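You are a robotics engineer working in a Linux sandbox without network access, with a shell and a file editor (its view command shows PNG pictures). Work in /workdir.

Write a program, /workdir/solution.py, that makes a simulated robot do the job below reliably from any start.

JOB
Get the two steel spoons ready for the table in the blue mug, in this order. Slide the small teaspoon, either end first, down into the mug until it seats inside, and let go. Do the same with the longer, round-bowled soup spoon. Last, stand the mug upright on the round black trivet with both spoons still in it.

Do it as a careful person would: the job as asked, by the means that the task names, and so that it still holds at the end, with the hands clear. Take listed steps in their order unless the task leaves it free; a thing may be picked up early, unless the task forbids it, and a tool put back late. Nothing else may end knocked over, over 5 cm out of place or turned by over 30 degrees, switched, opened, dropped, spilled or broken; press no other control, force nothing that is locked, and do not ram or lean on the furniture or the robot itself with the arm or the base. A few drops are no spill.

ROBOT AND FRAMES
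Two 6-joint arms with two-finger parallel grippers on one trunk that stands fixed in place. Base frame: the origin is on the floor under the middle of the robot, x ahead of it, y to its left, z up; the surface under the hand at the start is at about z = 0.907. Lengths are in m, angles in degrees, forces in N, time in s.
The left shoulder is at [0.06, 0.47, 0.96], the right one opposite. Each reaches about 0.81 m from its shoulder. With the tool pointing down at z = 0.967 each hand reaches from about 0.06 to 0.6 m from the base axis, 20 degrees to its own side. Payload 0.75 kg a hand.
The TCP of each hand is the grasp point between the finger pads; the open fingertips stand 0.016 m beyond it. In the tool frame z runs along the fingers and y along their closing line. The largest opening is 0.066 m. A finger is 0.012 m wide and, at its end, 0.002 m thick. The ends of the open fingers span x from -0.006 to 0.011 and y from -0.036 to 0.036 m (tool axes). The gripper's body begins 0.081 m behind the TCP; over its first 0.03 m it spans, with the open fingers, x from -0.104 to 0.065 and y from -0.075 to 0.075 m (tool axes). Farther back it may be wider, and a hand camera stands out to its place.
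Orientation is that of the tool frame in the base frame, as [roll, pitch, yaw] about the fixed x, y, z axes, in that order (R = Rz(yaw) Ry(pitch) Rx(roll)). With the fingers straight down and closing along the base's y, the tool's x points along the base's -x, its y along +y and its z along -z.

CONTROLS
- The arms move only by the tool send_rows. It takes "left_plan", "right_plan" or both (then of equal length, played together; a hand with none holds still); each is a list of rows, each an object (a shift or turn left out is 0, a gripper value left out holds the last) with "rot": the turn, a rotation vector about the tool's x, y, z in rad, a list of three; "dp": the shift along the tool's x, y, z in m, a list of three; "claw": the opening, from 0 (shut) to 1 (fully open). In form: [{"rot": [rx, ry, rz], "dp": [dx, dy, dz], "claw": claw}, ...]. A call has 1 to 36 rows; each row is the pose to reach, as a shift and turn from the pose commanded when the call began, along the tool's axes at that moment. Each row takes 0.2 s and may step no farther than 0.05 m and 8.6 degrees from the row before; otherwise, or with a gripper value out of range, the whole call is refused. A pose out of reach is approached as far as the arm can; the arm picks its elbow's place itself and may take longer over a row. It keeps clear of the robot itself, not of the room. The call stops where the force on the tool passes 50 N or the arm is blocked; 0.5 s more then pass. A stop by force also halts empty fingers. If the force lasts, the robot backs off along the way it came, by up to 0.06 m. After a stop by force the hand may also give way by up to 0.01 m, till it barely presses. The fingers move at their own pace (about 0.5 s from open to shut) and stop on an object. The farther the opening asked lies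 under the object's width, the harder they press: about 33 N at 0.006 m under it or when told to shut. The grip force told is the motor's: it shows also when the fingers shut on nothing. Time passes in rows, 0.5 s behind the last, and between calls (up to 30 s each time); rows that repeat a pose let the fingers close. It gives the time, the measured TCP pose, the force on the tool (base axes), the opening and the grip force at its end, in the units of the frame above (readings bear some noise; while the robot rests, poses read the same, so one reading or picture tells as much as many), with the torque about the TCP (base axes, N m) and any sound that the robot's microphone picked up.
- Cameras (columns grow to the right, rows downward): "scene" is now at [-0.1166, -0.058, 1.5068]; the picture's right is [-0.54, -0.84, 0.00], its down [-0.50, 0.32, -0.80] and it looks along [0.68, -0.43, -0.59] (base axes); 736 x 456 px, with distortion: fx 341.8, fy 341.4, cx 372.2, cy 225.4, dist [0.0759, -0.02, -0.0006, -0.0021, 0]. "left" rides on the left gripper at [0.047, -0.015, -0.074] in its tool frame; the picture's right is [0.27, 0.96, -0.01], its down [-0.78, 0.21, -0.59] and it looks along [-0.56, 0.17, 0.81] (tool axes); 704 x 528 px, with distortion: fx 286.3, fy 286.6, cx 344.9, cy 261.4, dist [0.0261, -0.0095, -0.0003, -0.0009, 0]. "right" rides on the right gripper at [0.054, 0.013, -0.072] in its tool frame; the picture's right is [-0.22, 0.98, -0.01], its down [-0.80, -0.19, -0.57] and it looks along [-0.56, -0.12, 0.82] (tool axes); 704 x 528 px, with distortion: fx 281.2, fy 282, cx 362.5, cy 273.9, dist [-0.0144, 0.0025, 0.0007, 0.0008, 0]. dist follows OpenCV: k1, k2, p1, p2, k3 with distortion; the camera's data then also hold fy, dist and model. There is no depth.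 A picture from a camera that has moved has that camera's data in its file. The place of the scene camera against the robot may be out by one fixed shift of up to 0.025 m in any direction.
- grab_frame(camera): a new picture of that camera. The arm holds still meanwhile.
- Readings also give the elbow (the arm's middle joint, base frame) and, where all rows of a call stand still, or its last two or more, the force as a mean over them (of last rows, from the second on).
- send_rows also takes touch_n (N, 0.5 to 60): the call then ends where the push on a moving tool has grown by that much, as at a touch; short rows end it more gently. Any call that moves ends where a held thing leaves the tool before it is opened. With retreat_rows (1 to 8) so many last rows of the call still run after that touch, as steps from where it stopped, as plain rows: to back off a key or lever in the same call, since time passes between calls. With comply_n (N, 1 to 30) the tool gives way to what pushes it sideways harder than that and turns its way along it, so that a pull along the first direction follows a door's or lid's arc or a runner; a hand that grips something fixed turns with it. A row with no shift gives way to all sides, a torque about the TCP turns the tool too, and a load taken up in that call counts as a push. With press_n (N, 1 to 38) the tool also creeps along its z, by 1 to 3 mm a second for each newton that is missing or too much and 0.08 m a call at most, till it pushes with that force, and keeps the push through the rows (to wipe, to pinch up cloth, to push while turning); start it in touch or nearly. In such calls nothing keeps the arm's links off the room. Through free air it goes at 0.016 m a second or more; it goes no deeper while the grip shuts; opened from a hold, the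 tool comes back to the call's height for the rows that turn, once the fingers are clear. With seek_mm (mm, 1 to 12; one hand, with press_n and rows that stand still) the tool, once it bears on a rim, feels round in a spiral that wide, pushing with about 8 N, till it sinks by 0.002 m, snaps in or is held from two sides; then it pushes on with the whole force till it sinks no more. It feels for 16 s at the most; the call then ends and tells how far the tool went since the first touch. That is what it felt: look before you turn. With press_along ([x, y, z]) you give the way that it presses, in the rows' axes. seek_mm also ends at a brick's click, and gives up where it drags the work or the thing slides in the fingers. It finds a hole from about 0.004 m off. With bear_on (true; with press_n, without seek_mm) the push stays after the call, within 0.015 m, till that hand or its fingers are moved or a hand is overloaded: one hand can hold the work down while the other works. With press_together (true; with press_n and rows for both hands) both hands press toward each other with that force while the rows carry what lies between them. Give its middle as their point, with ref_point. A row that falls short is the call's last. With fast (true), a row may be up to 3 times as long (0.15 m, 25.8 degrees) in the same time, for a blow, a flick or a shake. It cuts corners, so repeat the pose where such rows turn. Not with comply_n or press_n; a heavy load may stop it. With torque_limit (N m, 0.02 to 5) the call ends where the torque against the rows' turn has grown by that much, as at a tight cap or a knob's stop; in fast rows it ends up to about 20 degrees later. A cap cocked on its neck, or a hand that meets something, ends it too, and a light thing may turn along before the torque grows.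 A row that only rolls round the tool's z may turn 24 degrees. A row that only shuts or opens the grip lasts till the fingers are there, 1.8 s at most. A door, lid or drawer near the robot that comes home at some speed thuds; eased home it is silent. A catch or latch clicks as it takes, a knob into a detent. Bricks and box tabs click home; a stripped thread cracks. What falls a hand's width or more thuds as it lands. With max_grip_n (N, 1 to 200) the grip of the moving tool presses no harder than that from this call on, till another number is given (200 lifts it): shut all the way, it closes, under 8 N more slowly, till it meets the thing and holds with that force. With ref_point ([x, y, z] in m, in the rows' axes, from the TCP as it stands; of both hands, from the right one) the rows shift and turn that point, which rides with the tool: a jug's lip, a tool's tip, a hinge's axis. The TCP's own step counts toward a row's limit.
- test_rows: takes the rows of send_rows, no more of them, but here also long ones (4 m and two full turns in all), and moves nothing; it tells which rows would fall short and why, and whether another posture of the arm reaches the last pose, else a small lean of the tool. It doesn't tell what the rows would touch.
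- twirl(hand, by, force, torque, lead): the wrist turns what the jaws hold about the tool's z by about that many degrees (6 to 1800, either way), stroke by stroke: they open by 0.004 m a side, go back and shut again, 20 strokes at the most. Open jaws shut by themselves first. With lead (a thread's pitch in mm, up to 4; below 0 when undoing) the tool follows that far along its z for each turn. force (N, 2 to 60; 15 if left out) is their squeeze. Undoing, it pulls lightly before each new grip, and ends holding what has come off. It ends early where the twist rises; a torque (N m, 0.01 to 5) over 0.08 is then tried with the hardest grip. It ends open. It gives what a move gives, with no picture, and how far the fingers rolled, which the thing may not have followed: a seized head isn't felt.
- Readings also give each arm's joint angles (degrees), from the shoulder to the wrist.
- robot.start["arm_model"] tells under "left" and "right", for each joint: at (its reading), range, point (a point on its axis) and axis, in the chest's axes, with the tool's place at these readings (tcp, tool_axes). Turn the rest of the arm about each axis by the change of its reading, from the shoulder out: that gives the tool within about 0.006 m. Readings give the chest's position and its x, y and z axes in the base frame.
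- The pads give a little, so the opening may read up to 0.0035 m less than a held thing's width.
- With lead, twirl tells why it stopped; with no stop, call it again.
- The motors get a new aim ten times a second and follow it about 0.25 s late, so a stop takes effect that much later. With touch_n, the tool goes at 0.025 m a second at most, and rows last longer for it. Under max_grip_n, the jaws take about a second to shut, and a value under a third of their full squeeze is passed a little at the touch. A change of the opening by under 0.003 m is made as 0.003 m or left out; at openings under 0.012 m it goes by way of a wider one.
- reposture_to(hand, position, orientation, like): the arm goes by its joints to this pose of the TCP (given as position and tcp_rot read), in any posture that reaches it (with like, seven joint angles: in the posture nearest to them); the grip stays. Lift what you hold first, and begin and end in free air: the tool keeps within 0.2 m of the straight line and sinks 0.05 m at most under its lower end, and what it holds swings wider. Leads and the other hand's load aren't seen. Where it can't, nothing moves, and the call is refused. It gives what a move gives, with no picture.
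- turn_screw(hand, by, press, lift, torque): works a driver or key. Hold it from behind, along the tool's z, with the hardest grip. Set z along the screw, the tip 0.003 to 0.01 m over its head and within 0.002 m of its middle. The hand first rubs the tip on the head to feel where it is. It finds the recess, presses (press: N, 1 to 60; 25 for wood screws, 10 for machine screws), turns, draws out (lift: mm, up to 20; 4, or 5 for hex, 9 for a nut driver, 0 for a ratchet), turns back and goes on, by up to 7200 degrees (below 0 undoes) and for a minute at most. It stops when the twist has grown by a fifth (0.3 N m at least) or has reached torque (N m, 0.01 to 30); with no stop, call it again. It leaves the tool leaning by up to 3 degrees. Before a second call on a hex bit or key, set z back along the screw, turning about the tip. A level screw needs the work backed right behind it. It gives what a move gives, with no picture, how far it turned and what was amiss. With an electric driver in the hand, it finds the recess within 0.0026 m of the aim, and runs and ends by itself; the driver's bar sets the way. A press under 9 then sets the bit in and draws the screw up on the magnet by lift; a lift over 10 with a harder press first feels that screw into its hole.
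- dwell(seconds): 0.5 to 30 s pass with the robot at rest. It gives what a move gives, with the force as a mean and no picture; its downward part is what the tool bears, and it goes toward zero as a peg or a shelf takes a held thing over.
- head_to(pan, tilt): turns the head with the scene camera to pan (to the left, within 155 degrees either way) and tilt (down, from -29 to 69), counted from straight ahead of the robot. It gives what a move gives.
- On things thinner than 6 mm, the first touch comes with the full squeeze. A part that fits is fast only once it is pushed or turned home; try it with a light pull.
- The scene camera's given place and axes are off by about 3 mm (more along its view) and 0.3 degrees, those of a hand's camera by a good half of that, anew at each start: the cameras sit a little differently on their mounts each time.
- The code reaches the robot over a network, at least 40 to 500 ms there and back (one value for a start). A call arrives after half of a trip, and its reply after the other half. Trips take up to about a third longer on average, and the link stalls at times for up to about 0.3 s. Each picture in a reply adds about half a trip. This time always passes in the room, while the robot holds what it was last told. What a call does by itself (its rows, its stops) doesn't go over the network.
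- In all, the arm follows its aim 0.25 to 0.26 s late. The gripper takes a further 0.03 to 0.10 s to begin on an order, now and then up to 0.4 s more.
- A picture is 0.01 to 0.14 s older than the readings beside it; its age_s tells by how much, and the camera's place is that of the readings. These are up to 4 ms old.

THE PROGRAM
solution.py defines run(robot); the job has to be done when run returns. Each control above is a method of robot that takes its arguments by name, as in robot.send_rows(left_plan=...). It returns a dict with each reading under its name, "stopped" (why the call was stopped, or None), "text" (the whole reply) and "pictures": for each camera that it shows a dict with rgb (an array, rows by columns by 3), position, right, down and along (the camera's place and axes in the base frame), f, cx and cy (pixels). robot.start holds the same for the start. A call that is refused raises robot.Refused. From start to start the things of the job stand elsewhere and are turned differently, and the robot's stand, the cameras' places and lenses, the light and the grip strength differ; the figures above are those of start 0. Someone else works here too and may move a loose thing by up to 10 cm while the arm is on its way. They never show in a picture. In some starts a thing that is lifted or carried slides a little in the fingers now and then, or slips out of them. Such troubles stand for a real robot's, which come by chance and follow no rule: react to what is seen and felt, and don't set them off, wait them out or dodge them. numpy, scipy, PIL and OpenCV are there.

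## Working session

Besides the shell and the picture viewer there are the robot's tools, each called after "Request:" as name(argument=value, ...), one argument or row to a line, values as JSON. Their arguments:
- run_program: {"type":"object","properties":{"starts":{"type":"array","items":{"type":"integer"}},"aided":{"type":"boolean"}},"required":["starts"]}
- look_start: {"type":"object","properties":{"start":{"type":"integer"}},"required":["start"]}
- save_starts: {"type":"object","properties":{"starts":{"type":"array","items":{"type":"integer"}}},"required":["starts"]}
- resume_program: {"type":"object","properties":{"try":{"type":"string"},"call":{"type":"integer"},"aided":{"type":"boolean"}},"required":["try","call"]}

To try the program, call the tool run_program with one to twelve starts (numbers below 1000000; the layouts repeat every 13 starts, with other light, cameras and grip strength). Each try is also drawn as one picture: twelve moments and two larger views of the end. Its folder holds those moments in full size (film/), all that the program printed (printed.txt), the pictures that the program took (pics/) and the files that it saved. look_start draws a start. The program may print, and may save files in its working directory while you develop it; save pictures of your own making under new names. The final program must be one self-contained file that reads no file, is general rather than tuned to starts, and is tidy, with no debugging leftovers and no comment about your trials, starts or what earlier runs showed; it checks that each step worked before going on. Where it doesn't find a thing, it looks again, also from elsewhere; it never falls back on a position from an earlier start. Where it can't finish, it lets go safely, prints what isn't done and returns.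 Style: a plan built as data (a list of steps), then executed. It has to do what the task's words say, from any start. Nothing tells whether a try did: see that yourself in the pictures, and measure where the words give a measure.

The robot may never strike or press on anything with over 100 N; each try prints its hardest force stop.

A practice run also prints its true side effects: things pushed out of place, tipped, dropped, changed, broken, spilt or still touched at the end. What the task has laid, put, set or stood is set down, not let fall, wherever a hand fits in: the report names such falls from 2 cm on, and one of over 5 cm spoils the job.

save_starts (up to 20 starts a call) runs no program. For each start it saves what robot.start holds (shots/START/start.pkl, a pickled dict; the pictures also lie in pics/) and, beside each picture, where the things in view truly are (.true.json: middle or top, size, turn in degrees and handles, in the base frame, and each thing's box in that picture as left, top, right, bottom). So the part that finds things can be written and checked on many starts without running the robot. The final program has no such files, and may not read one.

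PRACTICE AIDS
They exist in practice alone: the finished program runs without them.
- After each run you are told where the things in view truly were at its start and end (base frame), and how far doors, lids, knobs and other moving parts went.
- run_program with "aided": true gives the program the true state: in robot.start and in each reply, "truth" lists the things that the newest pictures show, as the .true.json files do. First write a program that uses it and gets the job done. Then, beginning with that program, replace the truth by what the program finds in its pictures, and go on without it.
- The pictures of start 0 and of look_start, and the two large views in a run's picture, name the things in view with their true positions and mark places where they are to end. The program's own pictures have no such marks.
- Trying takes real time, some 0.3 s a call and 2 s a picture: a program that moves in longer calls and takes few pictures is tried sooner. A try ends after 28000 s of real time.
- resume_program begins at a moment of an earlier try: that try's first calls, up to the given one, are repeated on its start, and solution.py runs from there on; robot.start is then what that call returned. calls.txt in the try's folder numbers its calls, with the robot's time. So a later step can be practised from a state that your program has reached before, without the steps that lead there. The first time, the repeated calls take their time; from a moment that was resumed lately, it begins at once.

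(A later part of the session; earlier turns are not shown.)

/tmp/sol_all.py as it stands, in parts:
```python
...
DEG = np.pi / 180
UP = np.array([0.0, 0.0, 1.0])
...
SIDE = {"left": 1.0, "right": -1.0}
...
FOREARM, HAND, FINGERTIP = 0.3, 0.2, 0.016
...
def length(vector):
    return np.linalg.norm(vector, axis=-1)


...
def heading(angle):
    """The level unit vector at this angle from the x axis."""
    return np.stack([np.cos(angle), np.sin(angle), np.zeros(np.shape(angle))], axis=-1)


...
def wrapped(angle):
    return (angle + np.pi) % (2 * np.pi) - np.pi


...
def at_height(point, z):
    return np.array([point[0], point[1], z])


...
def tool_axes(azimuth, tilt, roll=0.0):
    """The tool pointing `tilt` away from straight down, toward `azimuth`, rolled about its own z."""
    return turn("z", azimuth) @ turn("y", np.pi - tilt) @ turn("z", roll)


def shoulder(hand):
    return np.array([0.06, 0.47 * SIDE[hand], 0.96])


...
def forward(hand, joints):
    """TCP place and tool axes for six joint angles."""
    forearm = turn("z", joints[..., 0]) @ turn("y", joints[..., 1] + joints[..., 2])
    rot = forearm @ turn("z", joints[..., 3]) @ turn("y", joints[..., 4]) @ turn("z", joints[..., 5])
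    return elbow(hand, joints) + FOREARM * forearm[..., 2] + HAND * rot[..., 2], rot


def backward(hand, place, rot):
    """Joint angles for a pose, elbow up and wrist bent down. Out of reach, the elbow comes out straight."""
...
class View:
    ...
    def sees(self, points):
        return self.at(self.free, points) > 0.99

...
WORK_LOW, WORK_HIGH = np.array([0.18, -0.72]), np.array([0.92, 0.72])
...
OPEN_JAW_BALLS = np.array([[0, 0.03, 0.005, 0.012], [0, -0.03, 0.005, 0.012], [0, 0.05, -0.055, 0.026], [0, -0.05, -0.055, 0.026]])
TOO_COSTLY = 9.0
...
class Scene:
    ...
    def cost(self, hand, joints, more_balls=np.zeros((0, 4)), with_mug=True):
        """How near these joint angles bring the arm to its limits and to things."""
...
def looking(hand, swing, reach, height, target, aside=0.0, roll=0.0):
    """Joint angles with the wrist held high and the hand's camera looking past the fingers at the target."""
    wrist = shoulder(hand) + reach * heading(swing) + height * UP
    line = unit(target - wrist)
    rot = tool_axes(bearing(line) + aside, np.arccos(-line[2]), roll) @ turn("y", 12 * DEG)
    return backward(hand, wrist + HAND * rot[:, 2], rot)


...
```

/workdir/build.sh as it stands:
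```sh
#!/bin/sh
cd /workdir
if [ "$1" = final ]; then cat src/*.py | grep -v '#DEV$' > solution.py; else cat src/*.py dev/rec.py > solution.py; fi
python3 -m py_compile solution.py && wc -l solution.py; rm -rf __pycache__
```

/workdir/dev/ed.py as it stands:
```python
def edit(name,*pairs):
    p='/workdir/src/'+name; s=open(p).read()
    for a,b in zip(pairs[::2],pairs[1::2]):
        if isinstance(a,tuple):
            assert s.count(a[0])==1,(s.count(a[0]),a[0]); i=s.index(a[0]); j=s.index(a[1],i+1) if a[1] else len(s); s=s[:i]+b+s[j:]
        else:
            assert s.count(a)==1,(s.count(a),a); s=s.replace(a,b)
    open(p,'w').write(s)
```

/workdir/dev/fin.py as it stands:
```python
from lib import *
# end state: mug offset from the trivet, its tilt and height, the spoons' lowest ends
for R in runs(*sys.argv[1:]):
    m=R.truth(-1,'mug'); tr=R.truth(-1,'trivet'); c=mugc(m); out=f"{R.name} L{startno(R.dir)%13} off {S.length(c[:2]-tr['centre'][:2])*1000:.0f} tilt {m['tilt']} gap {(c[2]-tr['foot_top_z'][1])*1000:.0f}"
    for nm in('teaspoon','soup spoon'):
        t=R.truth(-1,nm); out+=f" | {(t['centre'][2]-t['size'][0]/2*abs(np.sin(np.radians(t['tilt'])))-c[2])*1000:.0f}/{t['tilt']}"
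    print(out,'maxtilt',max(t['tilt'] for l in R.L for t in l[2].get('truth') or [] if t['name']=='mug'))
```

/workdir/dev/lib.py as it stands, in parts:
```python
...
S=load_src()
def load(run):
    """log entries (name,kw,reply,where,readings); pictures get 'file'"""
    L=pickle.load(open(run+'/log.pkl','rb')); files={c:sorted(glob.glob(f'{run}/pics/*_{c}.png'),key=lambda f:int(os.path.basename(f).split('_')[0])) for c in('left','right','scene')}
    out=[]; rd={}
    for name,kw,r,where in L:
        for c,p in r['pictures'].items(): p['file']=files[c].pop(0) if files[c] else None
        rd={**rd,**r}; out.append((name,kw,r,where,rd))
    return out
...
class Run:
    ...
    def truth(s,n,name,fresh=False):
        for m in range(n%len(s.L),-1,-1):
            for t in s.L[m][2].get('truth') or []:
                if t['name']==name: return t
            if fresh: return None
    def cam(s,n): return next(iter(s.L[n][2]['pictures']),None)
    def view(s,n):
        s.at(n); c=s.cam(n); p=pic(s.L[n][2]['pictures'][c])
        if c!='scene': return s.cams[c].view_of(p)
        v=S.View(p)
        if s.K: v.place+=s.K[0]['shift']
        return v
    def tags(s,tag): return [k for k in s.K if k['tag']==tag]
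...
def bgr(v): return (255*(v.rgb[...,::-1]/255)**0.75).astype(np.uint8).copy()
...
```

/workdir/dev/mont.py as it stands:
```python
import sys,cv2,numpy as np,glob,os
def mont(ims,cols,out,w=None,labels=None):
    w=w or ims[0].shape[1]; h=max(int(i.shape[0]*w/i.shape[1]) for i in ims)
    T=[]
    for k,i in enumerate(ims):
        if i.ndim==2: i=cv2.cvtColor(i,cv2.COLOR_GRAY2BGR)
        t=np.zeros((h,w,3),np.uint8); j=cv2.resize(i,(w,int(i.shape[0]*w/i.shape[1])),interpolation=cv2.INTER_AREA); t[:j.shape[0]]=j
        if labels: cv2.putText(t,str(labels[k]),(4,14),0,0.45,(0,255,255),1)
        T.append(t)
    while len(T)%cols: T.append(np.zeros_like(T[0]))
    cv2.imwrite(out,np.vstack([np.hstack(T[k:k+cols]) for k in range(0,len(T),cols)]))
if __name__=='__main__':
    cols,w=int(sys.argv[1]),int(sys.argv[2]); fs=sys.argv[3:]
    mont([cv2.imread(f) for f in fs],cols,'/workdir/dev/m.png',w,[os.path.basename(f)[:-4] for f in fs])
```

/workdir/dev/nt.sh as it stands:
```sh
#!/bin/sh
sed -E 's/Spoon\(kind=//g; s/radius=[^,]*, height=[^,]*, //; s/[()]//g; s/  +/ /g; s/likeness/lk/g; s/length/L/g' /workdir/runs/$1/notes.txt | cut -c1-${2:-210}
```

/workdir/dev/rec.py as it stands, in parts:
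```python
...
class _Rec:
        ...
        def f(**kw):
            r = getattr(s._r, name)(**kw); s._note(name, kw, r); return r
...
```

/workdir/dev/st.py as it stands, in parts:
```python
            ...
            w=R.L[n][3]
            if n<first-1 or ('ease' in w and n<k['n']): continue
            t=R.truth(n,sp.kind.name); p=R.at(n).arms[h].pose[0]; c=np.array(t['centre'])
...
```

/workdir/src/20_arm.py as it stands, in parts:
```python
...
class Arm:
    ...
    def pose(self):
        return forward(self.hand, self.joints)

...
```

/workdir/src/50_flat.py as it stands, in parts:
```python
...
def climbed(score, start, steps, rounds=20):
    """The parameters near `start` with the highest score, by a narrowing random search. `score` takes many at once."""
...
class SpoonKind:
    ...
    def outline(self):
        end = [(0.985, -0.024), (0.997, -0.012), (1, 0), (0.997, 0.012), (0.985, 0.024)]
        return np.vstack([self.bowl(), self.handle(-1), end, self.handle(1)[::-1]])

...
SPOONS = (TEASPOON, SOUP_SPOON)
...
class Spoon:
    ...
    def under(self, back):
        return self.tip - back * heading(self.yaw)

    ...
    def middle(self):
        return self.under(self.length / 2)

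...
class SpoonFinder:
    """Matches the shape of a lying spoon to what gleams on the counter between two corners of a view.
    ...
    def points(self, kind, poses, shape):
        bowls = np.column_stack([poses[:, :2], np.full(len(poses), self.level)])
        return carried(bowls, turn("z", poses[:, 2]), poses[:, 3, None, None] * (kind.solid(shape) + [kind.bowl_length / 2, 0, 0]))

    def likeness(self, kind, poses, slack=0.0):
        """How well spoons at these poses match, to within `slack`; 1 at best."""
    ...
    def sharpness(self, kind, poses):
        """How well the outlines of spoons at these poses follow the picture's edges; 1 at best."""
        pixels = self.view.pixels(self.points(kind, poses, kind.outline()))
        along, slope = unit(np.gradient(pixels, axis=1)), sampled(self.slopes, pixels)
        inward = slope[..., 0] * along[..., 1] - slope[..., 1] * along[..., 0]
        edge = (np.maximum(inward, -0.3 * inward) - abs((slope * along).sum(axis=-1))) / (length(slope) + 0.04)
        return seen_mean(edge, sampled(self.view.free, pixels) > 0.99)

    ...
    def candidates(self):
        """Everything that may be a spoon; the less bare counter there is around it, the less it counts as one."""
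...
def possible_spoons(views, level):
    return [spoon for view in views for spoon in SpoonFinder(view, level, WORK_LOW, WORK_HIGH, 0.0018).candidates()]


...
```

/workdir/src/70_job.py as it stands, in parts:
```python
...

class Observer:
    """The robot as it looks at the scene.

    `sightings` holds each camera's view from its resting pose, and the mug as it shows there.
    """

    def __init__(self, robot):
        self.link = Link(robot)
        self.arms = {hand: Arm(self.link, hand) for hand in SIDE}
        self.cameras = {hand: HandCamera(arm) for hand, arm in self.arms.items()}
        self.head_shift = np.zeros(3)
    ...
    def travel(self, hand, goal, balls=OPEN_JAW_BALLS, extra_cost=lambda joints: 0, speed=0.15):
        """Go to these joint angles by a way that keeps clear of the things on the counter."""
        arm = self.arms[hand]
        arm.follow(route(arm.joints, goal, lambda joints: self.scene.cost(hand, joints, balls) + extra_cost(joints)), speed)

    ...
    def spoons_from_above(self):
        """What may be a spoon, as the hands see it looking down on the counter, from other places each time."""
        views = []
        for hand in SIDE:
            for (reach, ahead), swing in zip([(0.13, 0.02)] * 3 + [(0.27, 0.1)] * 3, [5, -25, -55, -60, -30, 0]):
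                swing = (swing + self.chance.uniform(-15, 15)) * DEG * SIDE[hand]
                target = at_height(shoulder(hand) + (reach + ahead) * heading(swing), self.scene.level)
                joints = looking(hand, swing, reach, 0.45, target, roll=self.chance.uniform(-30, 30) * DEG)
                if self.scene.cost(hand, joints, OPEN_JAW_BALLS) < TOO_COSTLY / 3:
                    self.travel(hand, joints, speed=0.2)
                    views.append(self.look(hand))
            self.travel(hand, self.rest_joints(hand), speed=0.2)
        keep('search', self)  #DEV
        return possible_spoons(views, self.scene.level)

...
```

```bash
cd /workdir/dev; python3 fin.py 031; cat st2.py; python3 st2.py 031; grep -c "find both" ../runs/031*/notes.txt
```

```text
031_start52 L0 off 11 tilt 0 gap 0 | 6/59 | 6/56 maxtilt 2
031_start57 L5 off 7 tilt 0 gap 0 | 6/58 | 6/53 maxtilt 4
031_start65 L0 off 11 tilt 0 gap 0 | 6/57 | 6/65 maxtilt 3
031_start66 L1 off 14 tilt 0 gap 0 | 4/68 | 6/57 maxtilt 4
031_start67 L2 off 5 tilt 0 gap 0 | 6/57 | 6/56 maxtilt 4
031_start68 L3 off 14 tilt 0 gap 0 | 7/60 | 5/59 maxtilt 3
031_start69 L4 off 3 tilt 0 gap 0 | 9/127 | 5/61 maxtilt 13
031_start70 L5 off 9 tilt 0 gap 0 | 6/57 | 6/56 maxtilt 2
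from lib import *
# every lowering into the mug: hand height over the planned seat (force, spoon tip over the mug's foot, elevation, shove)
for R in runs(*sys.argv[1:]):
    for k in R.tags('over'):
        sp,g,lean,sl=k['more']; h=g.hand; (hi,ov,se),rot=g.at_mug(sp,k['scene'].mug,lean,sl); a=k['n']
        n=a+1
        while R.L[n][0]=='grab_frame': n+=1
        ns=[]
        while 'lower_into' in R.L[n][3] and R.L[n][0]=='send_rows': ns.append(n); n+=1
        if not ns: continue
        m0=mugc(R.truth(a,'mug')); t=R.truth(a,sp.kind.name); p=R.at(a).arms[h].pose[0]
        el=np.radians(t['tilt']); d=np.cos(el)*S.heading(np.radians(t['yaw']))-np.sin(el)*S.UP; tip=np.array(t['centre'])+t['size'][0]/2*d
        out=f"{R.name[1:3]}.{R.name[9:]} {sp.kind.name[:3]} t{np.degrees(g.tilt):.0f} s{np.degrees(sl):.0f} l{np.degrees(lean):.0f} b{g.back*1000:.0f}/{S.length(tip-p)*1000:.0f} mugerr{np.round((k['scene'].mug.foot-m0)*1000).astype(int)}:"; first=next((n for n in ns if 'sink' in R.L[n][3]),ns[-1])
        for n in ns:
            w=R.L[n][3]
            if n<first-2 or ('ease' in w and n<ns[-1]): continue
            t=R.truth(n,sp.kind.name); p=R.at(n).arms[h].pose[0]
            tip=t['centre'][2]-t['size'][0]/2*abs(np.sin(np.radians(t['tilt'])))-m0[2]
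            out+=f" {(p[2]-se[2])*1000:.0f}({R.L[n][4][h+'_contact_force'][2]:.0f},{tip*1000:.0f},{t['tilt']},{S.length(mugc(R.truth(n,'mug'))-m0)*1000:.0f})"
        print(out)
31.52 tea t30 s22 l0 b88/99 mugerr[-9 -3 -2]: 44(3,42,69,0) 29(5,27,69,0) 13(6,11,69,0)
31.52 sou t20 s22 l70 b106/110 mugerr[-9 -2 -2]: 44(5,47,69,0) 29(6,32,68,0) 12(7,15,68,1)
31.57 tea t10 s8 l-20 b97/93 mugerr[-4 -4 -1]: 49(1,61,85,0) 35(6,47,85,0) 13(5,24,85,0)
31.57 sou t20 s15 l20 b119/131 mugerr[-9 -7 -5]: 45(3,36,80,0) 31(3,23,80,0) 15(6,6,80,0)
31.65 tea t30 s22 l0 b87/106 mugerr[-10   0  -4]: 43(4,34,69,0) 28(6,19,69,0) 14(7,5,69,0)
31.65 sou t8 s22 l70 b111/113 mugerr[-10  -1  -2]: 44(5,42,81,2) 27(6,25,81,2) 11(4,9,81,2)
31.66 tea t30 s22 l-20 b98/107 mugerr[-11  -7   3]: 41(5,44,69,0) 26(4,30,69,0) 11(4,15,68,0)
31.66 sou t10 s15 l40 b110/117 mugerr[-6 -4 -3]: 41(3,40,75,0) 32(4,32,74,0) 14(3,14,74,1)
31.67 tea t20 s8 l0 b101/99 mugerr[-7 -2  1]: 47(6,62,83,0) 29(5,44,83,0) 11(6,26,83,0)
31.67 sou t16 s15 l80 b98/105 mugerr[2 0 0]: 45(4,44,78,0) 30(5,29,78,0) 15(6,15,77,0)
31.68 tea t20 s22 l-80 b96/98 mugerr[ 2  4 -1]: 42(2,49,68,0) 27(2,34,68,0) 17(4,24,69,0)
31.68 sou t10 s8 l20 b113/115 mugerr[-8 -7 -4]: 40(6,42,83,0) 24(5,26,83,0) 13(5,15,83,0)
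31.69 tea t28 s15 l-80 b81/96 mugerr[-4  2 -1]: 40(3,35,80,0) 26(3,21,81,0) 13(3,9,80,0)
31.69 sou t0 s22 l-20 b113/118 mugerr[-8  0  2]: 40(6,40,70,0) 25(5,26,70,0) 12(6,12,69,2)
31.70 tea t20 s15 l0 b98/101 mugerr[-7 -1 -1]: 47(7,54,76,0) 26(6,33,77,0) 12(7,18,77,0)
31.70 sou t2 s22 l80 b107/117 mugerr[-10  -7  -3]: 42(1,32,75,2) 32(5,21,75,2) 16(6,7,75,5)
../runs/031_start52/notes.txt:1
../runs/031_start57/notes.txt:0
../runs/031_start65/notes.txt:1
../runs/031_start66/notes.txt:0
../runs/031_start67/notes.txt:0
../runs/031_start68/notes.txt:0
../runs/031_start69/notes.txt:2
../runs/031_start70/notes.txt:0
```

```bash
cd /workdir/dev; python3 - <<'E'
s=open('st2.py').read()
s=s.replace("""        while 'lower_into' in R.L[n][3] and R.L[n][0]=='send_rows': ns.append(n); n+=1
""","""        while 'lower_into' in R.L[n][3]:
            if R.L[n][0]=='send_rows': ns.append(n)
            n+=1
""").replace("n<first-2","n<first-1")
open('st2.py','w').write(s)
E
python3 st2.py 031; ./nt.sh 031_start69 | grep -v -E "watch|refit|in hand"
```

```text
31.52 tea t30 s22 l0 b88/99 mugerr[-9 -3 -2]: 9(5,8,69,0) 6(7,6,68,0) 4(7,6,66,0) 2(9,5,63,5) 0(-0,5,61,8)
31.52 sou t20 s22 l70 b106/110 mugerr[-9 -2 -2]: 9(6,12,68,1) 5(7,8,68,1) 3(6,5,68,1) 2(6,6,67,1) -1(7,5,65,4) -4(8,6,61,10) -6(-1,5,59,13)
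31.57 tea t10 s8 l-20 b97/93 mugerr[-4 -4 -1]: 8(5,19,85,0) 4(6,16,85,0) -0(6,12,85,0) -5(6,7,85,0) -5(6,7,85,0) -4(8,8,85,1) -4(8,7,85,1) -5(1,7,84,0)
31.57 sou t20 s15 l20 b119/131 mugerr[-9 -7 -5]: 14(5,6,79,3) 13(-2,6,77,7)
31.65 tea t30 s22 l0 b87/106 mugerr[-10   0  -4]: 12(8,6,66,4) 11(-1,5,65,7)
31.65 sou t8 s22 l70 b111/113 mugerr[-10  -1  -2]: 7(8,6,81,2) 7(10,6,80,2) 2(6,5,72,16) -0(-1,6,69,23)
31.66 tea t30 s22 l-20 b98/107 mugerr[-11  -7   3]: 8(3,11,69,0) 8(5,12,69,0) 7(1,11,69,0) 6(5,10,69,0) 4(3,7,69,0) 2(10,8,68,0) -1(6,7,63,0) -4(7,7,61,0) -6(9,7,58,0) -7(-1,7,58,0)
31.66 sou t10 s15 l40 b110/117 mugerr[-6 -4 -3]: 14(0,14,74,1) 7(-2,8,74,1) 7(3,7,74,1) 6(5,7,73,1) 6(8,6,72,1) 2(3,7,68,11) 1(1,6,67,13)
31.67 tea t20 s8 l0 b101/99 mugerr[-7 -2  1]: 9(6,24,83,0) 6(6,21,83,0) -0(2,15,82,0) -3(6,12,82,0) -7(6,8,82,0) -8(-0,7,83,0)
31.67 sou t16 s15 l80 b98/105 mugerr[2 0 0]: 9(2,9,77,0) 9(6,9,77,0) 7(6,7,77,0) 7(8,7,77,0) 7(6,7,77,0) 6(10,6,76,0) 4(0,6,72,9)
31.68 tea t20 s22 l-80 b96/98 mugerr[ 2  4 -1]: 17(3,24,69,0) 15(4,22,68,0) 11(-0,18,68,0) 9(5,16,68,0) 5(5,12,68,0) 1(6,8,68,0) -0(8,7,68,0) -0(8,7,68,0) -1(10,7,66,0) -6(6,7,61,3) -6(10,7,61,4) -7(-0,8,60,5)
31.68 sou t10 s8 l20 b113/115 mugerr[-8 -7 -4]: 9(4,11,83,0) 5(4,8,83,0) 5(7,8,83,0) 5(7,8,83,0) 5(10,8,83,0) 5(0,7,82,0)
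31.69 tea t28 s15 l-80 b81/96 mugerr[-4  2 -1]: 13(0,8,80,0) 13(4,8,80,0) 13(3,9,81,0) 11(-3,7,80,1) 11(5,7,80,1) 11(-2,7,80,1)
31.69 sou t0 s22 l-20 b113/118 mugerr[-8  0  2]: 8(4,8,69,2) 4(5,4,69,4) 3(8,4,69,4) 2(8,4,68,4) -0(-2,5,65,9)
31.70 tea t20 s15 l0 b98/101 mugerr[-7 -1 -1]: 8(6,15,77,0) 2(2,10,76,0) -0(5,7,76,0) -1(8,7,75,0) -3(4,7,73,1) -4(9,7,71,3) -6(6,6,68,5) -8(0,6,66,9)
31.70 sou t2 s22 l80 b107/117 mugerr[-10  -7  -3]: 16(5,6,75,5) 14(6,7,72,3) 13(8,7,70,1) 8(7,7,65,9) 6(0,6,63,15)
0 STEP find the mug and the trivet
69 observe Mugfoot=[ 0.353 , -0.093, 0.910], handle=3.316 [ 0.537 -0.34 0.928] [teaspoon, tip=[0.439 , 0.090, 0.910], yaw=-1.478, L=0.129, lk=0.839, soup, tip=[ 0.318 , -0.292, 0.910], yaw=1.726, L=0.162, lk=0.
69 STEP seat the teaspoon in the mug
69 grip 5.733 SpoonGriphand='left', back=0.090, tilt=0.523, roll=0.0, skew=0.0
86 level -0.004
87 last teaspoon, tip=[0.441, 0.082, 0.906], yaw=-1.491, L=0.129, lk=0.429
90 insertion 4.908 -80.0 8.0
98 insertion 11.132 -80.0 14.999
129 seated [-0.000 0.000 0.011]
143 observe Mugfoot=[ 0.352, -0.092, 0.910], handle=3.316 [ 0.537 -0.34 0.928] [soup, tip=[ 0.318 , -0.292, 0.910], yaw=1.726, L=0.162, lk=0.677]
143 handle 0.523 -84.000
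143 STEP seat the soup spoon in the mug
143 grip 0.208 SpoonGriphand='right', back=0.108, tilt=0.174, roll=0.0, skew=0.0
160 level -0.000
161 last soup, tip=[ 0.317, -0.299, 0.909], yaw=1.712, L=0.162, lk=0.340
163 TROUBLE stopped in row 4 right hand: the held thing left the tool; the commanded pose is now the measured one
163 STEP stand back with empty hands
171 observe Mugfoot=[ 0.352, -0.092, 0.910], handle=3.316 [ 0.537 -0.34 0.928] []
171 STEP find both spoons
186 observe Mugfoot=[ 0.352, -0.092, 0.910], handle=3.316 [ 0.537 -0.34 0.928] []
186 STEP find both spoons
201 observe Mugfoot=[ 0.352, -0.092, 0.910], handle=3.316 [ 0.537 -0.34 0.928] [soup, tip=[ 0.301 , -0.305, 0.910], yaw=1.792, L=0.164, lk=0.652]
201 STEP seat the soup spoon in the mug
201 grip 1.171 SpoonGriphand='right', back=0.115, tilt=0.0, roll=0.0, skew=0.0
214 level -0.000
215 last soup, tip=[ 0.299, -0.314, 0.909], yaw=1.809, L=0.164, lk=0.406
217 insertion 0.552 -20.0 22.0
248 seated [ 0.000 -0.000 -0.000]
260 observe Mugfoot=[ 0.347, -0.087, 0.910], handle=3.228 [ 0.537 -0.34 0.928] []
260 handle 0.674 -19.999
260 STEP stand the mug on the trivet
260 mug grip 0.287 MugGriphand='right', azimuth=-0.418, tilt=0.349, side=1, sag=0.0, first_view=None
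262 follow Mugfoot=[ 0.346, -0.087 , 0.908], handle=3.228
265 follow Mugfoot=[ 0.346, -0.087 , 0.909], handle=3.228
278 sag 0.018
279 TROUBLE stopped in row 5 right hand: the held thing left the tool; the commanded pose is now the measured one
279 STEP stand back with empty hands
285 observe Mugfoot=[ 0.404, -0.119, 0.910], handle=2.967 [ 0.537 -0.34 0.928] []
285 STEP stand the mug on the trivet
285 mug grip 0.287 MugGriphand='right', azimuth=0.0, tilt=0.349, side=1, sag=0.0, first_view=None
287 follow Mugfoot=[ 0.404, -0.119, 0.909], handle=2.967
290 follow Mugfoot=[ 0.404, -0.119 , 0.910], handle=2.967
330 down [-0.001 0. -0.002 ]
343 observe Mugfoot=[ 0.530, -0.333, 0.928], handle=2.792 [ 0.537 -0.34 0.928] []
```

```bash
cd /workdir/dev; python3 - <<'E'
from lib import *
ims=[]
for r in ('031_start69','031_start52','031_start65'):
  R=Run(r)
  for k in R.tags('search'):
    ns=[n for n in range(max(0,k['n']-30),k['n']) if R.L[n][0]=='grab_frame' and 'spoons_from_above' in R.L[n][3]]
    print(r,k['n'],[(n,R.cam(n)) for n in ns])
    for n in ns:
        v=R.view(n); t=R.truth(n,'soup spoon')
        P=S.possible_spoons([v],k['scene'].level)
        print('  ',n,v.place,[(p.kind.name[:3],round(float(p.likeness),2),int(1000*S.length(p.middle[:2]-t['centre'][:2]))) for p in P if p.likeness>0.3])
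        if r=='031_start69': ims.append(cv2.resize(bgr(v),(440,330)))
ims=ims[-8:]
while len(ims)<8: ims.append(ims[0]*0)
cv2.imwrite('/tmp/a.png',np.vstack([np.hstack(ims[:4]),np.hstack(ims[4:])]))
E
```

```text
031_start69 183 [(173, 'left'), (175, 'left'), (178, 'right'), (180, 'right'), (182, 'right')]
   173 [0.19  0.286 1.28 ] [('tea', 0.47, 73), ('tea', 0.3, 674)]
   175 [0.267 0.377 1.281] []
   178 [ 0.136 -0.262  1.283] [('tea', 0.36, 260)]
   180 [ 0.224 -0.324  1.285] [('tea', 0.38, 11), ('tea', 0.36, 206), ('sou', 0.4, 7)]
   182 [ 0.287 -0.461  1.287] [('tea', 0.35, 14), ('sou', 0.33, 397)]
031_start69 198 [(173, 'left'), (175, 'left'), (178, 'right'), (180, 'right'), (182, 'right'), (188, 'left'), (190, 'left'), (193, 'right'), (195, 'right'), (197, 'right')]
   173 [0.19  0.286 1.28 ] [('tea', 0.47, 73), ('tea', 0.3, 674)]
   175 [0.267 0.377 1.281] []
   178 [ 0.136 -0.262  1.283] [('tea', 0.36, 260)]
   180 [ 0.224 -0.324  1.285] [('tea', 0.38, 11), ('tea', 0.36, 206), ('sou', 0.4, 7)]
   182 [ 0.287 -0.461  1.287] [('tea', 0.35, 14), ('sou', 0.33, 397)]
   188 [0.175 0.275 1.28 ] [('tea', 0.37, 417)]
   190 [0.23  0.327 1.282] [('tea', 0.35, 738)]
   193 [ 0.174 -0.281  1.281] [('tea', 0.36, 15), ('tea', 0.31, 171), ('sou', 0.37, 162), ('sou', 0.37, 7)]
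   195 [ 0.231 -0.302  1.287] [('tea', 0.44, 9), ('tea', 0.39, 173), ('tea', 0.34, 651), ('sou', 0.52, 5), ('sou', 0.35, 179)]
   197 [ 0.278 -0.411  1.286] [('tea', 0.51, 12), ('tea', 0.4, 20), ('sou', 0.65, 5)]
031_start52 81 [(71, 'left'), (73, 'left'), (76, 'right'), (78, 'right'), (80, 'right')]
   71 [0.184 0.286 1.279] [('tea', 0.63, 293), ('tea', 0.38, 4), ('sou', 0.4, 7)]
   73 [0.262 0.38  1.286] []
   76 [ 0.139 -0.271  1.283] []
   78 [ 0.225 -0.33   1.284] [('tea', 0.46, 291), ('tea', 0.34, 8)]
   80 [ 0.284 -0.465  1.285] [('tea', 0.62, 12), ('tea', 0.34, 5), ('tea', 0.45, 295), ('sou', 0.59, 10), ('sou', 0.31, 282)]
031_start65 79 [(71, 'left'), (74, 'right'), (76, 'right'), (78, 'right')]
   71 [0.189 0.289 1.284] [('tea', 0.64, 295), ('tea', 0.41, 10), ('sou', 0.49, 8)]
   74 [ 0.143 -0.266  1.282] []
   76 [ 0.232 -0.326  1.285] [('tea', 0.32, 17), ('tea', 0.32, 380)]
   78 [ 0.29  -0.467  1.285] [('tea', 0.5, 14), ('tea', 0.39, 7), ('tea', 0.33, 371), ('sou', 0.5, 4)]
```

View /tmp/a.png

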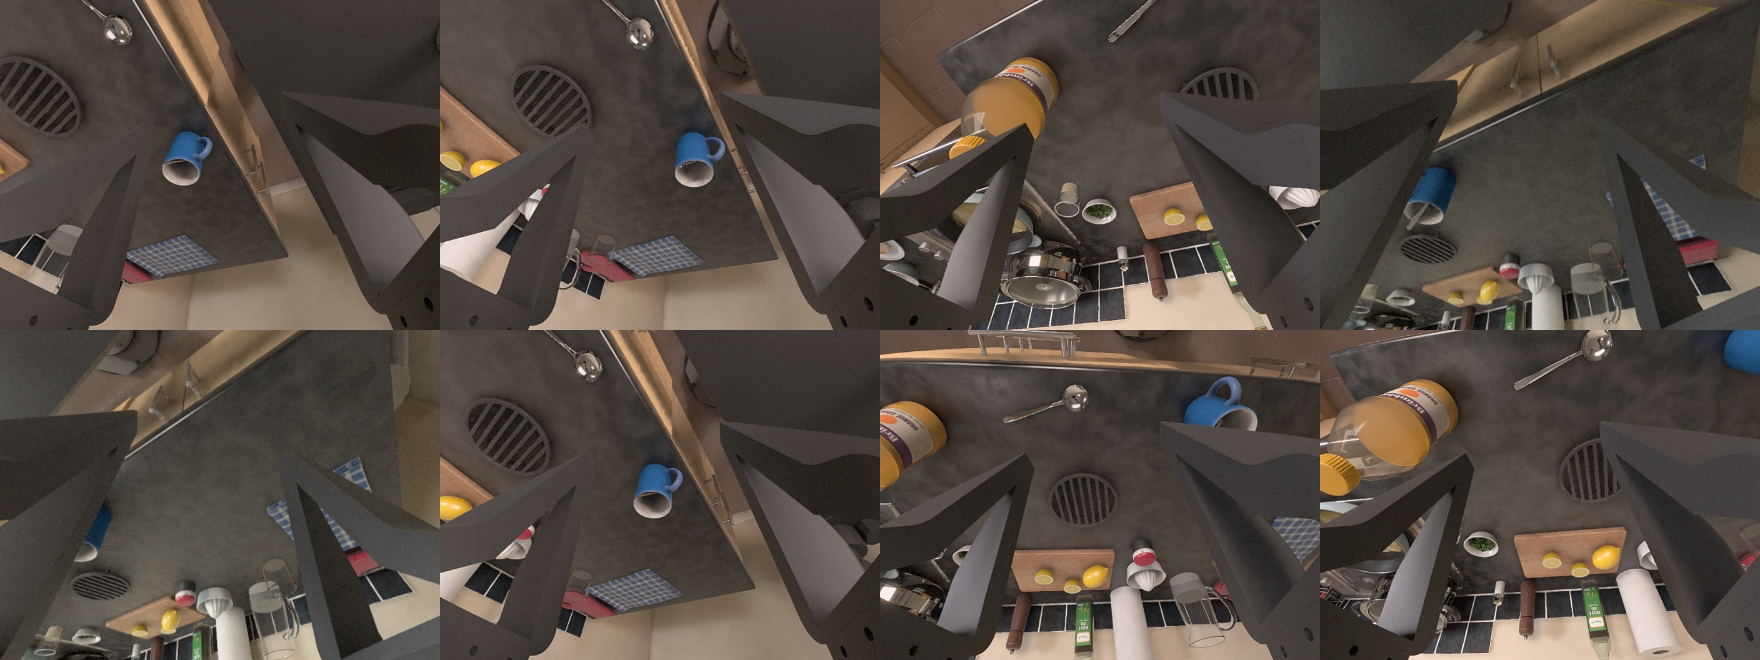

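```bash
cd /workdir/dev; cat > t_ab.py <<'E'
from lib import *
from sol import *
def rows(R,n,level):
    v=R.view(n); f=SpoonFinder(v,level,WORK_LOW,WORK_HIGH,0.0018); out=[]
    for s in f.candidates():
        if s.likeness<0.28: continue
        kind=s.kind; pose=np.r_[s.under(s.length*kind.bowl_length/2)[:2],s.yaw,s.length]
        p2,sc=climbed(lambda p:f.likeness(kind,p)+2*f.sharpness(kind,p),pose,[0.002,0.002,0.02,0.003],8)
        T={k:R.truth(n,k.name) for k in SPOONS}
        on=[k for k,t in T.items() if t and t['tilt']<20 and length(s.middle[:2]-t['centre'][:2])<0.04 and abs(wrapped(s.yaw-np.radians(t['yaw'])))<0.3]
        out.append(('T' if on and on[0]==kind else 'x' if on else 'F',R.name,n,kind.name[:3],round(float(s.likeness),2),round(float(f.sharpness(kind,pose[None])[0]),2),round(float(f.sharpness(kind,p2[None])[0]),2),round(float(v.sees(f.points(kind,pose[None],kind.outline())).mean()),2)))
    return out
A=[]
for r in ('031_start69','031_start52','031_start65'):
    R=Run(r); k=R.K[0]
    for n in range(len(R.L)):
        if R.L[n][0]=='grab_frame' and 'spoons_from_above' in R.L[n][3]: A+=rows(R,n,k['scene'].level)
for a in sorted(A): print(*a)
sc=k['scene']; sc.counter=types.SimpleNamespace(clutter_gap=lambda p:p[...,0]*0+1)
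for reach in (0.13,0.18,0.23,0.3,0.36):
    for h in (0.42,0.45,0.48):
        print(reach,h,[(t,np.round(j/DEG)[[1,2,4]].astype(int).tolist(),round(float(sc.cost('left',j)),1)) for t in (-10,0,10) for rot in [tool_axes(0,t*DEG)] for j in [backward('left',shoulder('left')+[reach,0,h]+HAND*rot[:,2],rot)]])
E
python3 t_ab.py; python3 - <<'E'
import pickle,numpy as np
D=pickle.load(open('/tmp/feat_a.pkl','rb'))+pickle.load(open('/tmp/feat_b.pkl','rb'))
print(D[0].keys(),[c for c in D[0]['C'] if 'sh' in c][0])
E
```

```text
F 031_start52 76 tea 0.28 0.0 0.01 1.0
F 031_start52 80 tea 0.34 -0.03 0.03 1.0
F 031_start65 71 tea 0.29 -0.11 -0.06 1.0
F 031_start65 76 tea 0.32 -0.04 0.06 0.33
F 031_start65 78 tea 0.33 -0.02 0.08 0.16
F 031_start65 78 tea 0.39 -0.02 0.03 1.0
F 031_start69 173 tea 0.3 0.01 0.04 0.97
F 031_start69 173 tea 0.3 0.02 0.04 0.87
F 031_start69 173 tea 0.47 0.05 0.07 0.82
F 031_start69 178 tea 0.29 -0.02 -0.01 1.0
F 031_start69 178 tea 0.36 0.02 0.05 1.0
F 031_start69 180 tea 0.36 0.02 0.02 0.72
F 031_start69 182 sou 0.33 -0.05 -0.02 0.64
F 031_start69 182 tea 0.35 0.04 0.11 0.6
F 031_start69 188 tea 0.37 0.06 0.07 0.78
F 031_start69 190 tea 0.35 0.05 0.06 0.84
F 031_start69 193 sou 0.37 0.03 0.05 0.96
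F 031_start69 193 tea 0.31 0.03 0.04 1.0
F 031_start69 195 sou 0.35 0.06 0.1 1.0
F 031_start69 195 tea 0.34 -0.1 -0.08 1.0
F 031_start69 195 tea 0.39 0.02 0.11 1.0
F 031_start69 197 tea 0.4 0.11 0.13 1.0
T 031_start52 71 sou 0.4 0.01 0.02 1.0
T 031_start52 71 tea 0.63 0.02 0.03 1.0
T 031_start52 78 tea 0.46 0.08 0.1 0.43
T 031_start52 80 sou 0.59 0.05 0.09 1.0
T 031_start52 80 tea 0.45 0.13 0.15 0.46
T 031_start65 71 sou 0.49 0.04 0.06 1.0
T 031_start65 71 tea 0.64 0.04 0.05 1.0
T 031_start65 78 sou 0.5 0.09 0.11 0.85
T 031_start69 180 sou 0.4 0.05 0.11 0.52
T 031_start69 193 sou 0.37 0.05 0.13 0.54
T 031_start69 195 sou 0.52 0.11 0.11 1.0
T 031_start69 197 sou 0.65 0.13 0.13 0.91
x 031_start52 71 tea 0.38 -0.03 0.04 1.0
x 031_start52 78 tea 0.34 -0.03 0.16 0.45
x 031_start52 80 sou 0.31 0.13 0.15 0.43
x 031_start52 80 tea 0.62 0.02 0.07 1.0
x 031_start65 71 tea 0.41 -0.02 0.02 1.0
x 031_start65 76 tea 0.32 -0.05 0.09 0.55
x 031_start65 78 tea 0.5 0.01 0.1 0.9
x 031_start69 180 tea 0.38 -0.0 0.27 0.54
x 031_start69 193 tea 0.36 0.04 0.29 0.63
x 031_start69 195 tea 0.44 0.05 0.06 1.0
x 031_start69 197 tea 0.51 0.07 0.07 0.96
0.13 0.42 [(-10, [-37, 98, 129], 10.7), (0, [-37, 98, 119], 1.1), (10, [-37, 98, 109], 0.2)]
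0.13 0.45 [(-10, [-34, 90, 134], 21.6), (0, [-34, 90, 124], 4.4), (10, [-34, 90, 114], 0.6)]
0.13 0.48 [(-10, [-31, 81, 140], 37.5), (0, [-31, 81, 130], 12.2), (10, [-31, 81, 120], 1.4)]
0.18 0.42 [(-10, [-29, 93, 125], 5.7), (0, [-29, 93, 115], 0.7), (10, [-29, 93, 105], 0.1)]
0.18 0.45 [(-10, [-26, 85, 131], 14.6), (0, [-26, 85, 121], 1.9), (10, [-26, 85, 111], 0.3)]
0.18 0.48 [(-10, [-23, 76, 137], 29.1), (0, [-23, 76, 127], 7.8), (10, [-23, 76, 117], 0.9)]
0.23 0.42 [(-10, [-20, 87, 123], 3.5), (0, [-20, 87, 113], 0.5), (10, [-20, 87, 103], 0.0)]
0.23 0.45 [(-10, [-17, 78, 129], 11.2), (0, [-17, 78, 119], 1.2), (10, [-17, 78, 109], 0.2)]
0.23 0.48 [(-10, [-14, 68, 136], 25.4), (0, [-14, 68, 126], 6.0), (10, [-14, 68, 116], 0.7)]
0.3 0.42 [(-10, [-7, 74, 123], 3.0), (0, [-7, 74, 113], 0.5), (10, [-7, 74, 103], 0.0)]
0.3 0.45 [(-10, [-4, 65, 129], 11.5), (0, [-4, 65, 119], 1.3), (10, [-4, 65, 109], 0.2)]
0.3 0.48 [(-10, [0, 53, 137], 29.1), (0, [0, 53, 127], 7.8), (10, [0, 53, 117], 0.9)]
0.36 0.42 [(-10, [5, 59, 125], 5.4), (0, [5, 59, 115], 0.7), (10, [5, 59, 105], 0.1)]
0.36 0.45 [(-10, [10, 47, 133], 19.5), (0, [10, 47, 123], 3.5), (10, [10, 47, 113], 0.5)]
0.36 0.48 [(-10, [18, 27, 145], 58.6), (0, [18, 27, 135], 25.4), (10, [18, 27, 125], 6.8)]
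dict_keys(['run', 'n', 'level', 'offsets', 'T', 'C']) {'m': 67, 'cam': 'scene', 'kind': 'teaspoon', 'down': False, 'tip': array([ 0.52027697, -0.1612721 ,  0.90783401]), 'yaw': np.float64(1.807355304499679), 'L': np.float64(0.13411633151399613), 'lk': np.float64(0.8137630918669322), 'on': 'teaspoon', 'ok': np.True_, 'sh0': np.float64(0.1012878503725501), 'sh': np.float64(0.3027506251446023), 'bmin': np.float32(0.3919704), 'bmean': np.float32(0.6958626), 'bbowl': np.float32(0.6974705), 'seen': np.float64(1.0), 'res': np.float64(3.881412100554135), 'oth': [np.float64(0.8469951681714853), np.float64(0.6887979089637685)]}
```

```bash
cd /workdir/dev; cat t_cnt.py | head -30; python3 - <<'E'
from lib import *
from sol import *
for hand in SIDE:
  for (reach, ahead), swing in zip([(0.13, 0.02)] * 3 + [(0.27, 0.1)] * 3, [5, -25, -55, -60, -30, 0]):
    swing*=DEG*SIDE[hand]
    target = at_height(shoulder(hand) + (reach + ahead) * heading(swing), 0.907)
    j=looking(hand, swing, reach, 0.45, target); print(hand,np.round(j/DEG),forward(hand,j)[0])
E
```

```text
from t_cal import *
ims=[]
for run in RUNS:
    o=survey(run); T=truth0(startno(run)); z=T['mug']['foot_top_z'][0]
    t=time.time()
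    c=S.Counter(o['left']+o['right']+o['scene'][1:],z,[(mugc(T['mug']),0.1),(np.array(T['trivet']['centre']),0.115)])
    h=(c.distances<0).sum(axis=2)
    im=cv2.resize(cv2.applyColorMap((h*8).clip(0,255).astype(np.uint8),cv2.COLORMAP_INFERNO),None,fx=3,fy=3,interpolation=cv2.INTER_NEAREST)
    for n,th in T.items():
        if 'centre' in th and 'size' in th and max(th['size'][:2])<0.25:
            p=(np.array(th['centre'][:2])-c.LOW)*300
            cv2.circle(im,(int(p[1]),int(p[0])),int(max(th['size'][:2])*150),(0,255,0),1)
    ims.append(im[::-1,::-1].copy()); print(startno(run),round(c.front,3),round(time.time()-t,1),end='; ')
mont(ims,3,'/workdir/dev/m.png',500)
left [  5. -34.  90.   0. 134.   0.] [0.156 0.478 1.213]
left [-25. -34.  90.  -0. 134.  -0.] [0.147 0.429 1.213]
left [-55. -34.  90.  -0. 134.  -0.] [0.115 0.391 1.213]
left [-60. -10.  71.   0. 119.   0.] [0.194 0.238 1.21 ]
left [-30. -10.  71.  -0. 119.  -0.] [0.292 0.336 1.21 ]
left [  0. -10.  71.   0. 119.   0.] [0.327 0.47  1.21 ]
right [ -5. -34.  90.  -0. 134.  -0.] [ 0.156 -0.478  1.213]
right [ 25. -34.  90.   0. 134.   0.] [ 0.147 -0.429  1.213]
right [ 55. -34.  90.   0. 134.   0.] [ 0.115 -0.391  1.213]
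right [ 60. -10.  71.  -0. 119.  -0.] [ 0.194 -0.238  1.21 ]
right [ 30. -10.  71.   0. 119.   0.] [ 0.292 -0.336  1.21 ]
right [  0. -10.  71.   0. 119.   0.] [ 0.327 -0.47   1.21 ]
```

```bash
cd /workdir/dev; python3 - <<'E'
from ed import edit
edit('70_job.py',
('''            for (reach, ahead), swing in zip(''','''                    self.travel(hand, joints, speed=0.2)'''),
'''            for swing, reach in SEARCH_PLACES:
                swing = (swing + self.chance.uniform(-15, 15)) * DEG * -SIDE[hand]
                place = shoulder(hand) + (reach + self.chance.uniform(-0.04, 0.04)) * heading(swing) + 0.23 * UP
                joints = backward(hand, place, tool_axes(swing + self.chance.uniform(-30, 30) * DEG, 0))
                if self.scene.cost(hand, joints, OPEN_JAW_BALLS) < TOO_COSTLY / 2:
'''),
'''

class Observer:''','''
# Places to look down from: the arm's swing inward, in degrees, and its reach.
SEARCH_PLACES = [(0, 0.19), (30, 0.19), (60, 0.22), (55, 0.35), (25, 0.33), (-5, 0.33)]


class Observer:''') if False else None
edit('70_job.py',
('''            for (reach, ahead), swing in zip(''','''                    self.travel(hand, joints, speed=0.2)'''),
'''            for swing, reach in SEARCH_PLACES:
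                swing = (swing + self.chance.uniform(-15, 15)) * DEG * -SIDE[hand]
                place = shoulder(hand) + (reach + self.chance.uniform(-0.04, 0.04)) * heading(swing) + 0.23 * UP
                joints = backward(hand, place, tool_axes(swing + self.chance.uniform(-30, 30) * DEG, 0))
                if self.scene.cost(hand, joints, OPEN_JAW_BALLS) < TOO_COSTLY / 2:
''',
'''

class Observer:''','''
# Places to look down from: the arm's swing inward, in degrees, and its reach.
SEARCH_PLACES = [(0, 0.19), (30, 0.19), (60, 0.22), (55, 0.35), (25, 0.33), (-5, 0.33)]


class Observer:''')
E
sed -n 1,16p ../src/70_job.py; grep -n -A16 "def spoons_from_above" ../src/70_job.py
```

```text
# ---------------------------------------------------------------------------------------------- keeping track of things

ROUGH_LEVEL = 0.907

# Poses to look from: the arm's swing, the wrist's reach and height, and the tool's turn aside and roll, in degrees.
LOOKOUTS = [(-35, 0.22, 0.47, 20, 0), (-35, 0.28, 0.45, 0, 70), (0, 0.12, 0.5, -25, 20), (35, 0.2, 0.48, 0, 70),
            (35, 0.28, 0.45, -20, 0), (30, 0.2, 0.47, 0, -70), (0, 0.3, 0.46, 25, -10), (-25, 0.18, 0.48, 0, -70)]


class Observer:
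    """The robot as it looks at the scene.

    `sightings` holds each camera's view from its resting pose, and the mug as it shows there.
    """

    def __init__(self, robot):
100:    def spoons_from_above(self):
101-        """What may be a spoon, as the hands see it looking down on the counter, from other places each time."""
102-        views = []
103-        for hand in SIDE:
104-            for (reach, ahead), swing in zip([(0.13, 0.02)] * 3 + [(0.27, 0.1)] * 3, [5, -25, -55, -60, -30, 0]):
105-                swing = (swing + self.chance.uniform(-15, 15)) * DEG * SIDE[hand]
106-                target = at_height(shoulder(hand) + (reach + ahead) * heading(swing), self.scene.level)
107-                joints = looking(hand, swing, reach, 0.45, target, roll=self.chance.uniform(-30, 30) * DEG)
108-                if self.scene.cost(hand, joints, OPEN_JAW_BALLS) < TOO_COSTLY / 3:
109-                    self.travel(hand, joints, speed=0.2)
110-                    views.append(self.look(hand))
111-            self.travel(hand, self.rest_joints(hand), speed=0.2)
112-        keep('search', self)  #DEV
113-        return possible_spoons(views, self.scene.level)
114-
115-    def search_for_spoons(self):
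116-        """The longer a spoon stays lost, the poorer a match will do."""  File "<stdin>", line 17
    class Observer:''') if False else None
                      ^
SyntaxError: unmatched ')'
```

```bash
cd /workdir/dev; python3 - <<'E'
from ed import edit
new = '''            for swing, reach in SEARCH_PLACES:
                swing = (swing + self.chance.uniform(-15, 15)) * DEG * -SIDE[hand]
                place = shoulder(hand) + (reach + self.chance.uniform(-0.04, 0.04)) * heading(swing) + 0.23 * UP
                joints = backward(hand, place, tool_axes(swing + self.chance.uniform(-30, 30) * DEG, 0))
                if self.scene.cost(hand, joints, OPEN_JAW_BALLS) < TOO_COSTLY / 2:
'''
head = '''
# Places to look down from: the arm's swing inward, in degrees, and its reach.
SEARCH_PLACES = [(0, 0.19), (30, 0.19), (60, 0.22), (55, 0.35), (25, 0.33), (-5, 0.33)]


class Observer:'''
edit('70_job.py', ('            for (reach, ahead), swing in zip(', '                    self.travel(hand, joints, speed=0.2)'), new,
     '\n\nclass Observer:', head)
E
sed -n 1,14p ../src/70_job.py; grep -n -A15 "def spoons_from_above" ../src/70_job.py; cd ..; ./build.sh; cd dev; python3 - <<'E'
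from lib import *
from sol import *
for hand in SIDE:
  for swing, reach in SEARCH_PLACES:
    swing*=-DEG*SIDE[hand]; place = shoulder(hand) + reach * heading(swing) + 0.23 * UP
    print(hand,np.round(backward(hand,place,tool_axes(swing,0))/DEG),place)
E
```

```text
# ---------------------------------------------------------------------------------------------- keeping track of things

ROUGH_LEVEL = 0.907

# Poses to look from: the arm's swing, the wrist's reach and height, and the tool's turn aside and roll, in degrees.
LOOKOUTS = [(-35, 0.22, 0.47, 20, 0), (-35, 0.28, 0.45, 0, 70), (0, 0.12, 0.5, -25, 20), (35, 0.2, 0.48, 0, 70),
            (35, 0.28, 0.45, -20, 0), (30, 0.2, 0.47, 0, -70), (0, 0.3, 0.46, 25, -10), (-25, 0.18, 0.48, 0, -70)]

# Places to look down from: the arm's swing inward, in degrees, and its reach.
SEARCH_PLACES = [(0, 0.19), (30, 0.19), (60, 0.22), (55, 0.35), (25, 0.33), (-5, 0.33)]


class Observer:
    """The robot as it looks at the scene.
103:    def spoons_from_above(self):
104-        """What may be a spoon, as the hands see it looking down on the counter, from other places each time."""
105-        views = []
106-        for hand in SIDE:
107-            for swing, reach in SEARCH_PLACES:
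108-                swing = (swing + self.chance.uniform(-15, 15)) * DEG * -SIDE[hand]
109-                place = shoulder(hand) + (reach + self.chance.uniform(-0.04, 0.04)) * heading(swing) + 0.23 * UP
110-                joints = backward(hand, place, tool_axes(swing + self.chance.uniform(-30, 30) * DEG, 0))
111-                if self.scene.cost(hand, joints, OPEN_JAW_BALLS) < TOO_COSTLY / 2:
112-                    self.travel(hand, joints, speed=0.2)
113-                    views.append(self.look(hand))
114-            self.travel(hand, self.rest_joints(hand), speed=0.2)
115-        keep('search', self)  #DEV
116-        return possible_spoons(views, self.scene.level)
117-
118-    def search_for_spoons(self):
1872 solution.py
left [  0. -26.  90.   0. 117.   0.] [0.25 0.47 1.19]
left [-30. -26.  90.   0. 117.   0.] [0.225 0.375 1.19 ]
left [-60. -21.  86.   0. 115.   0.] [0.17  0.279 1.19 ]
left [-55.   4.  59.   0. 117.   0.] [0.261 0.183 1.19 ]
left [-25.  -0.  64.  -0. 116.   0.] [0.359 0.331 1.19 ]
left [  5.  -0.  64.  -0. 116.   0.] [0.389 0.499 1.19 ]
right [  0. -26.  90.   0. 117.   0.] [ 0.25 -0.47  1.19]
right [ 30. -26.  90.  -0. 117.  -0.] [ 0.225 -0.375  1.19 ]
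right [ 60. -21.  86.  -0. 115.  -0.] [ 0.17  -0.279  1.19 ]
right [ 55.   4.  59.  -0. 117.  -0.] [ 0.261 -0.183  1.19 ]
right [ 25.  -0.  64.   0. 116.  -0.] [ 0.359 -0.331  1.19 ]
right [ -5.  -0.  64.   0. 116.  -0.] [ 0.389 -0.499  1.19 ]
```

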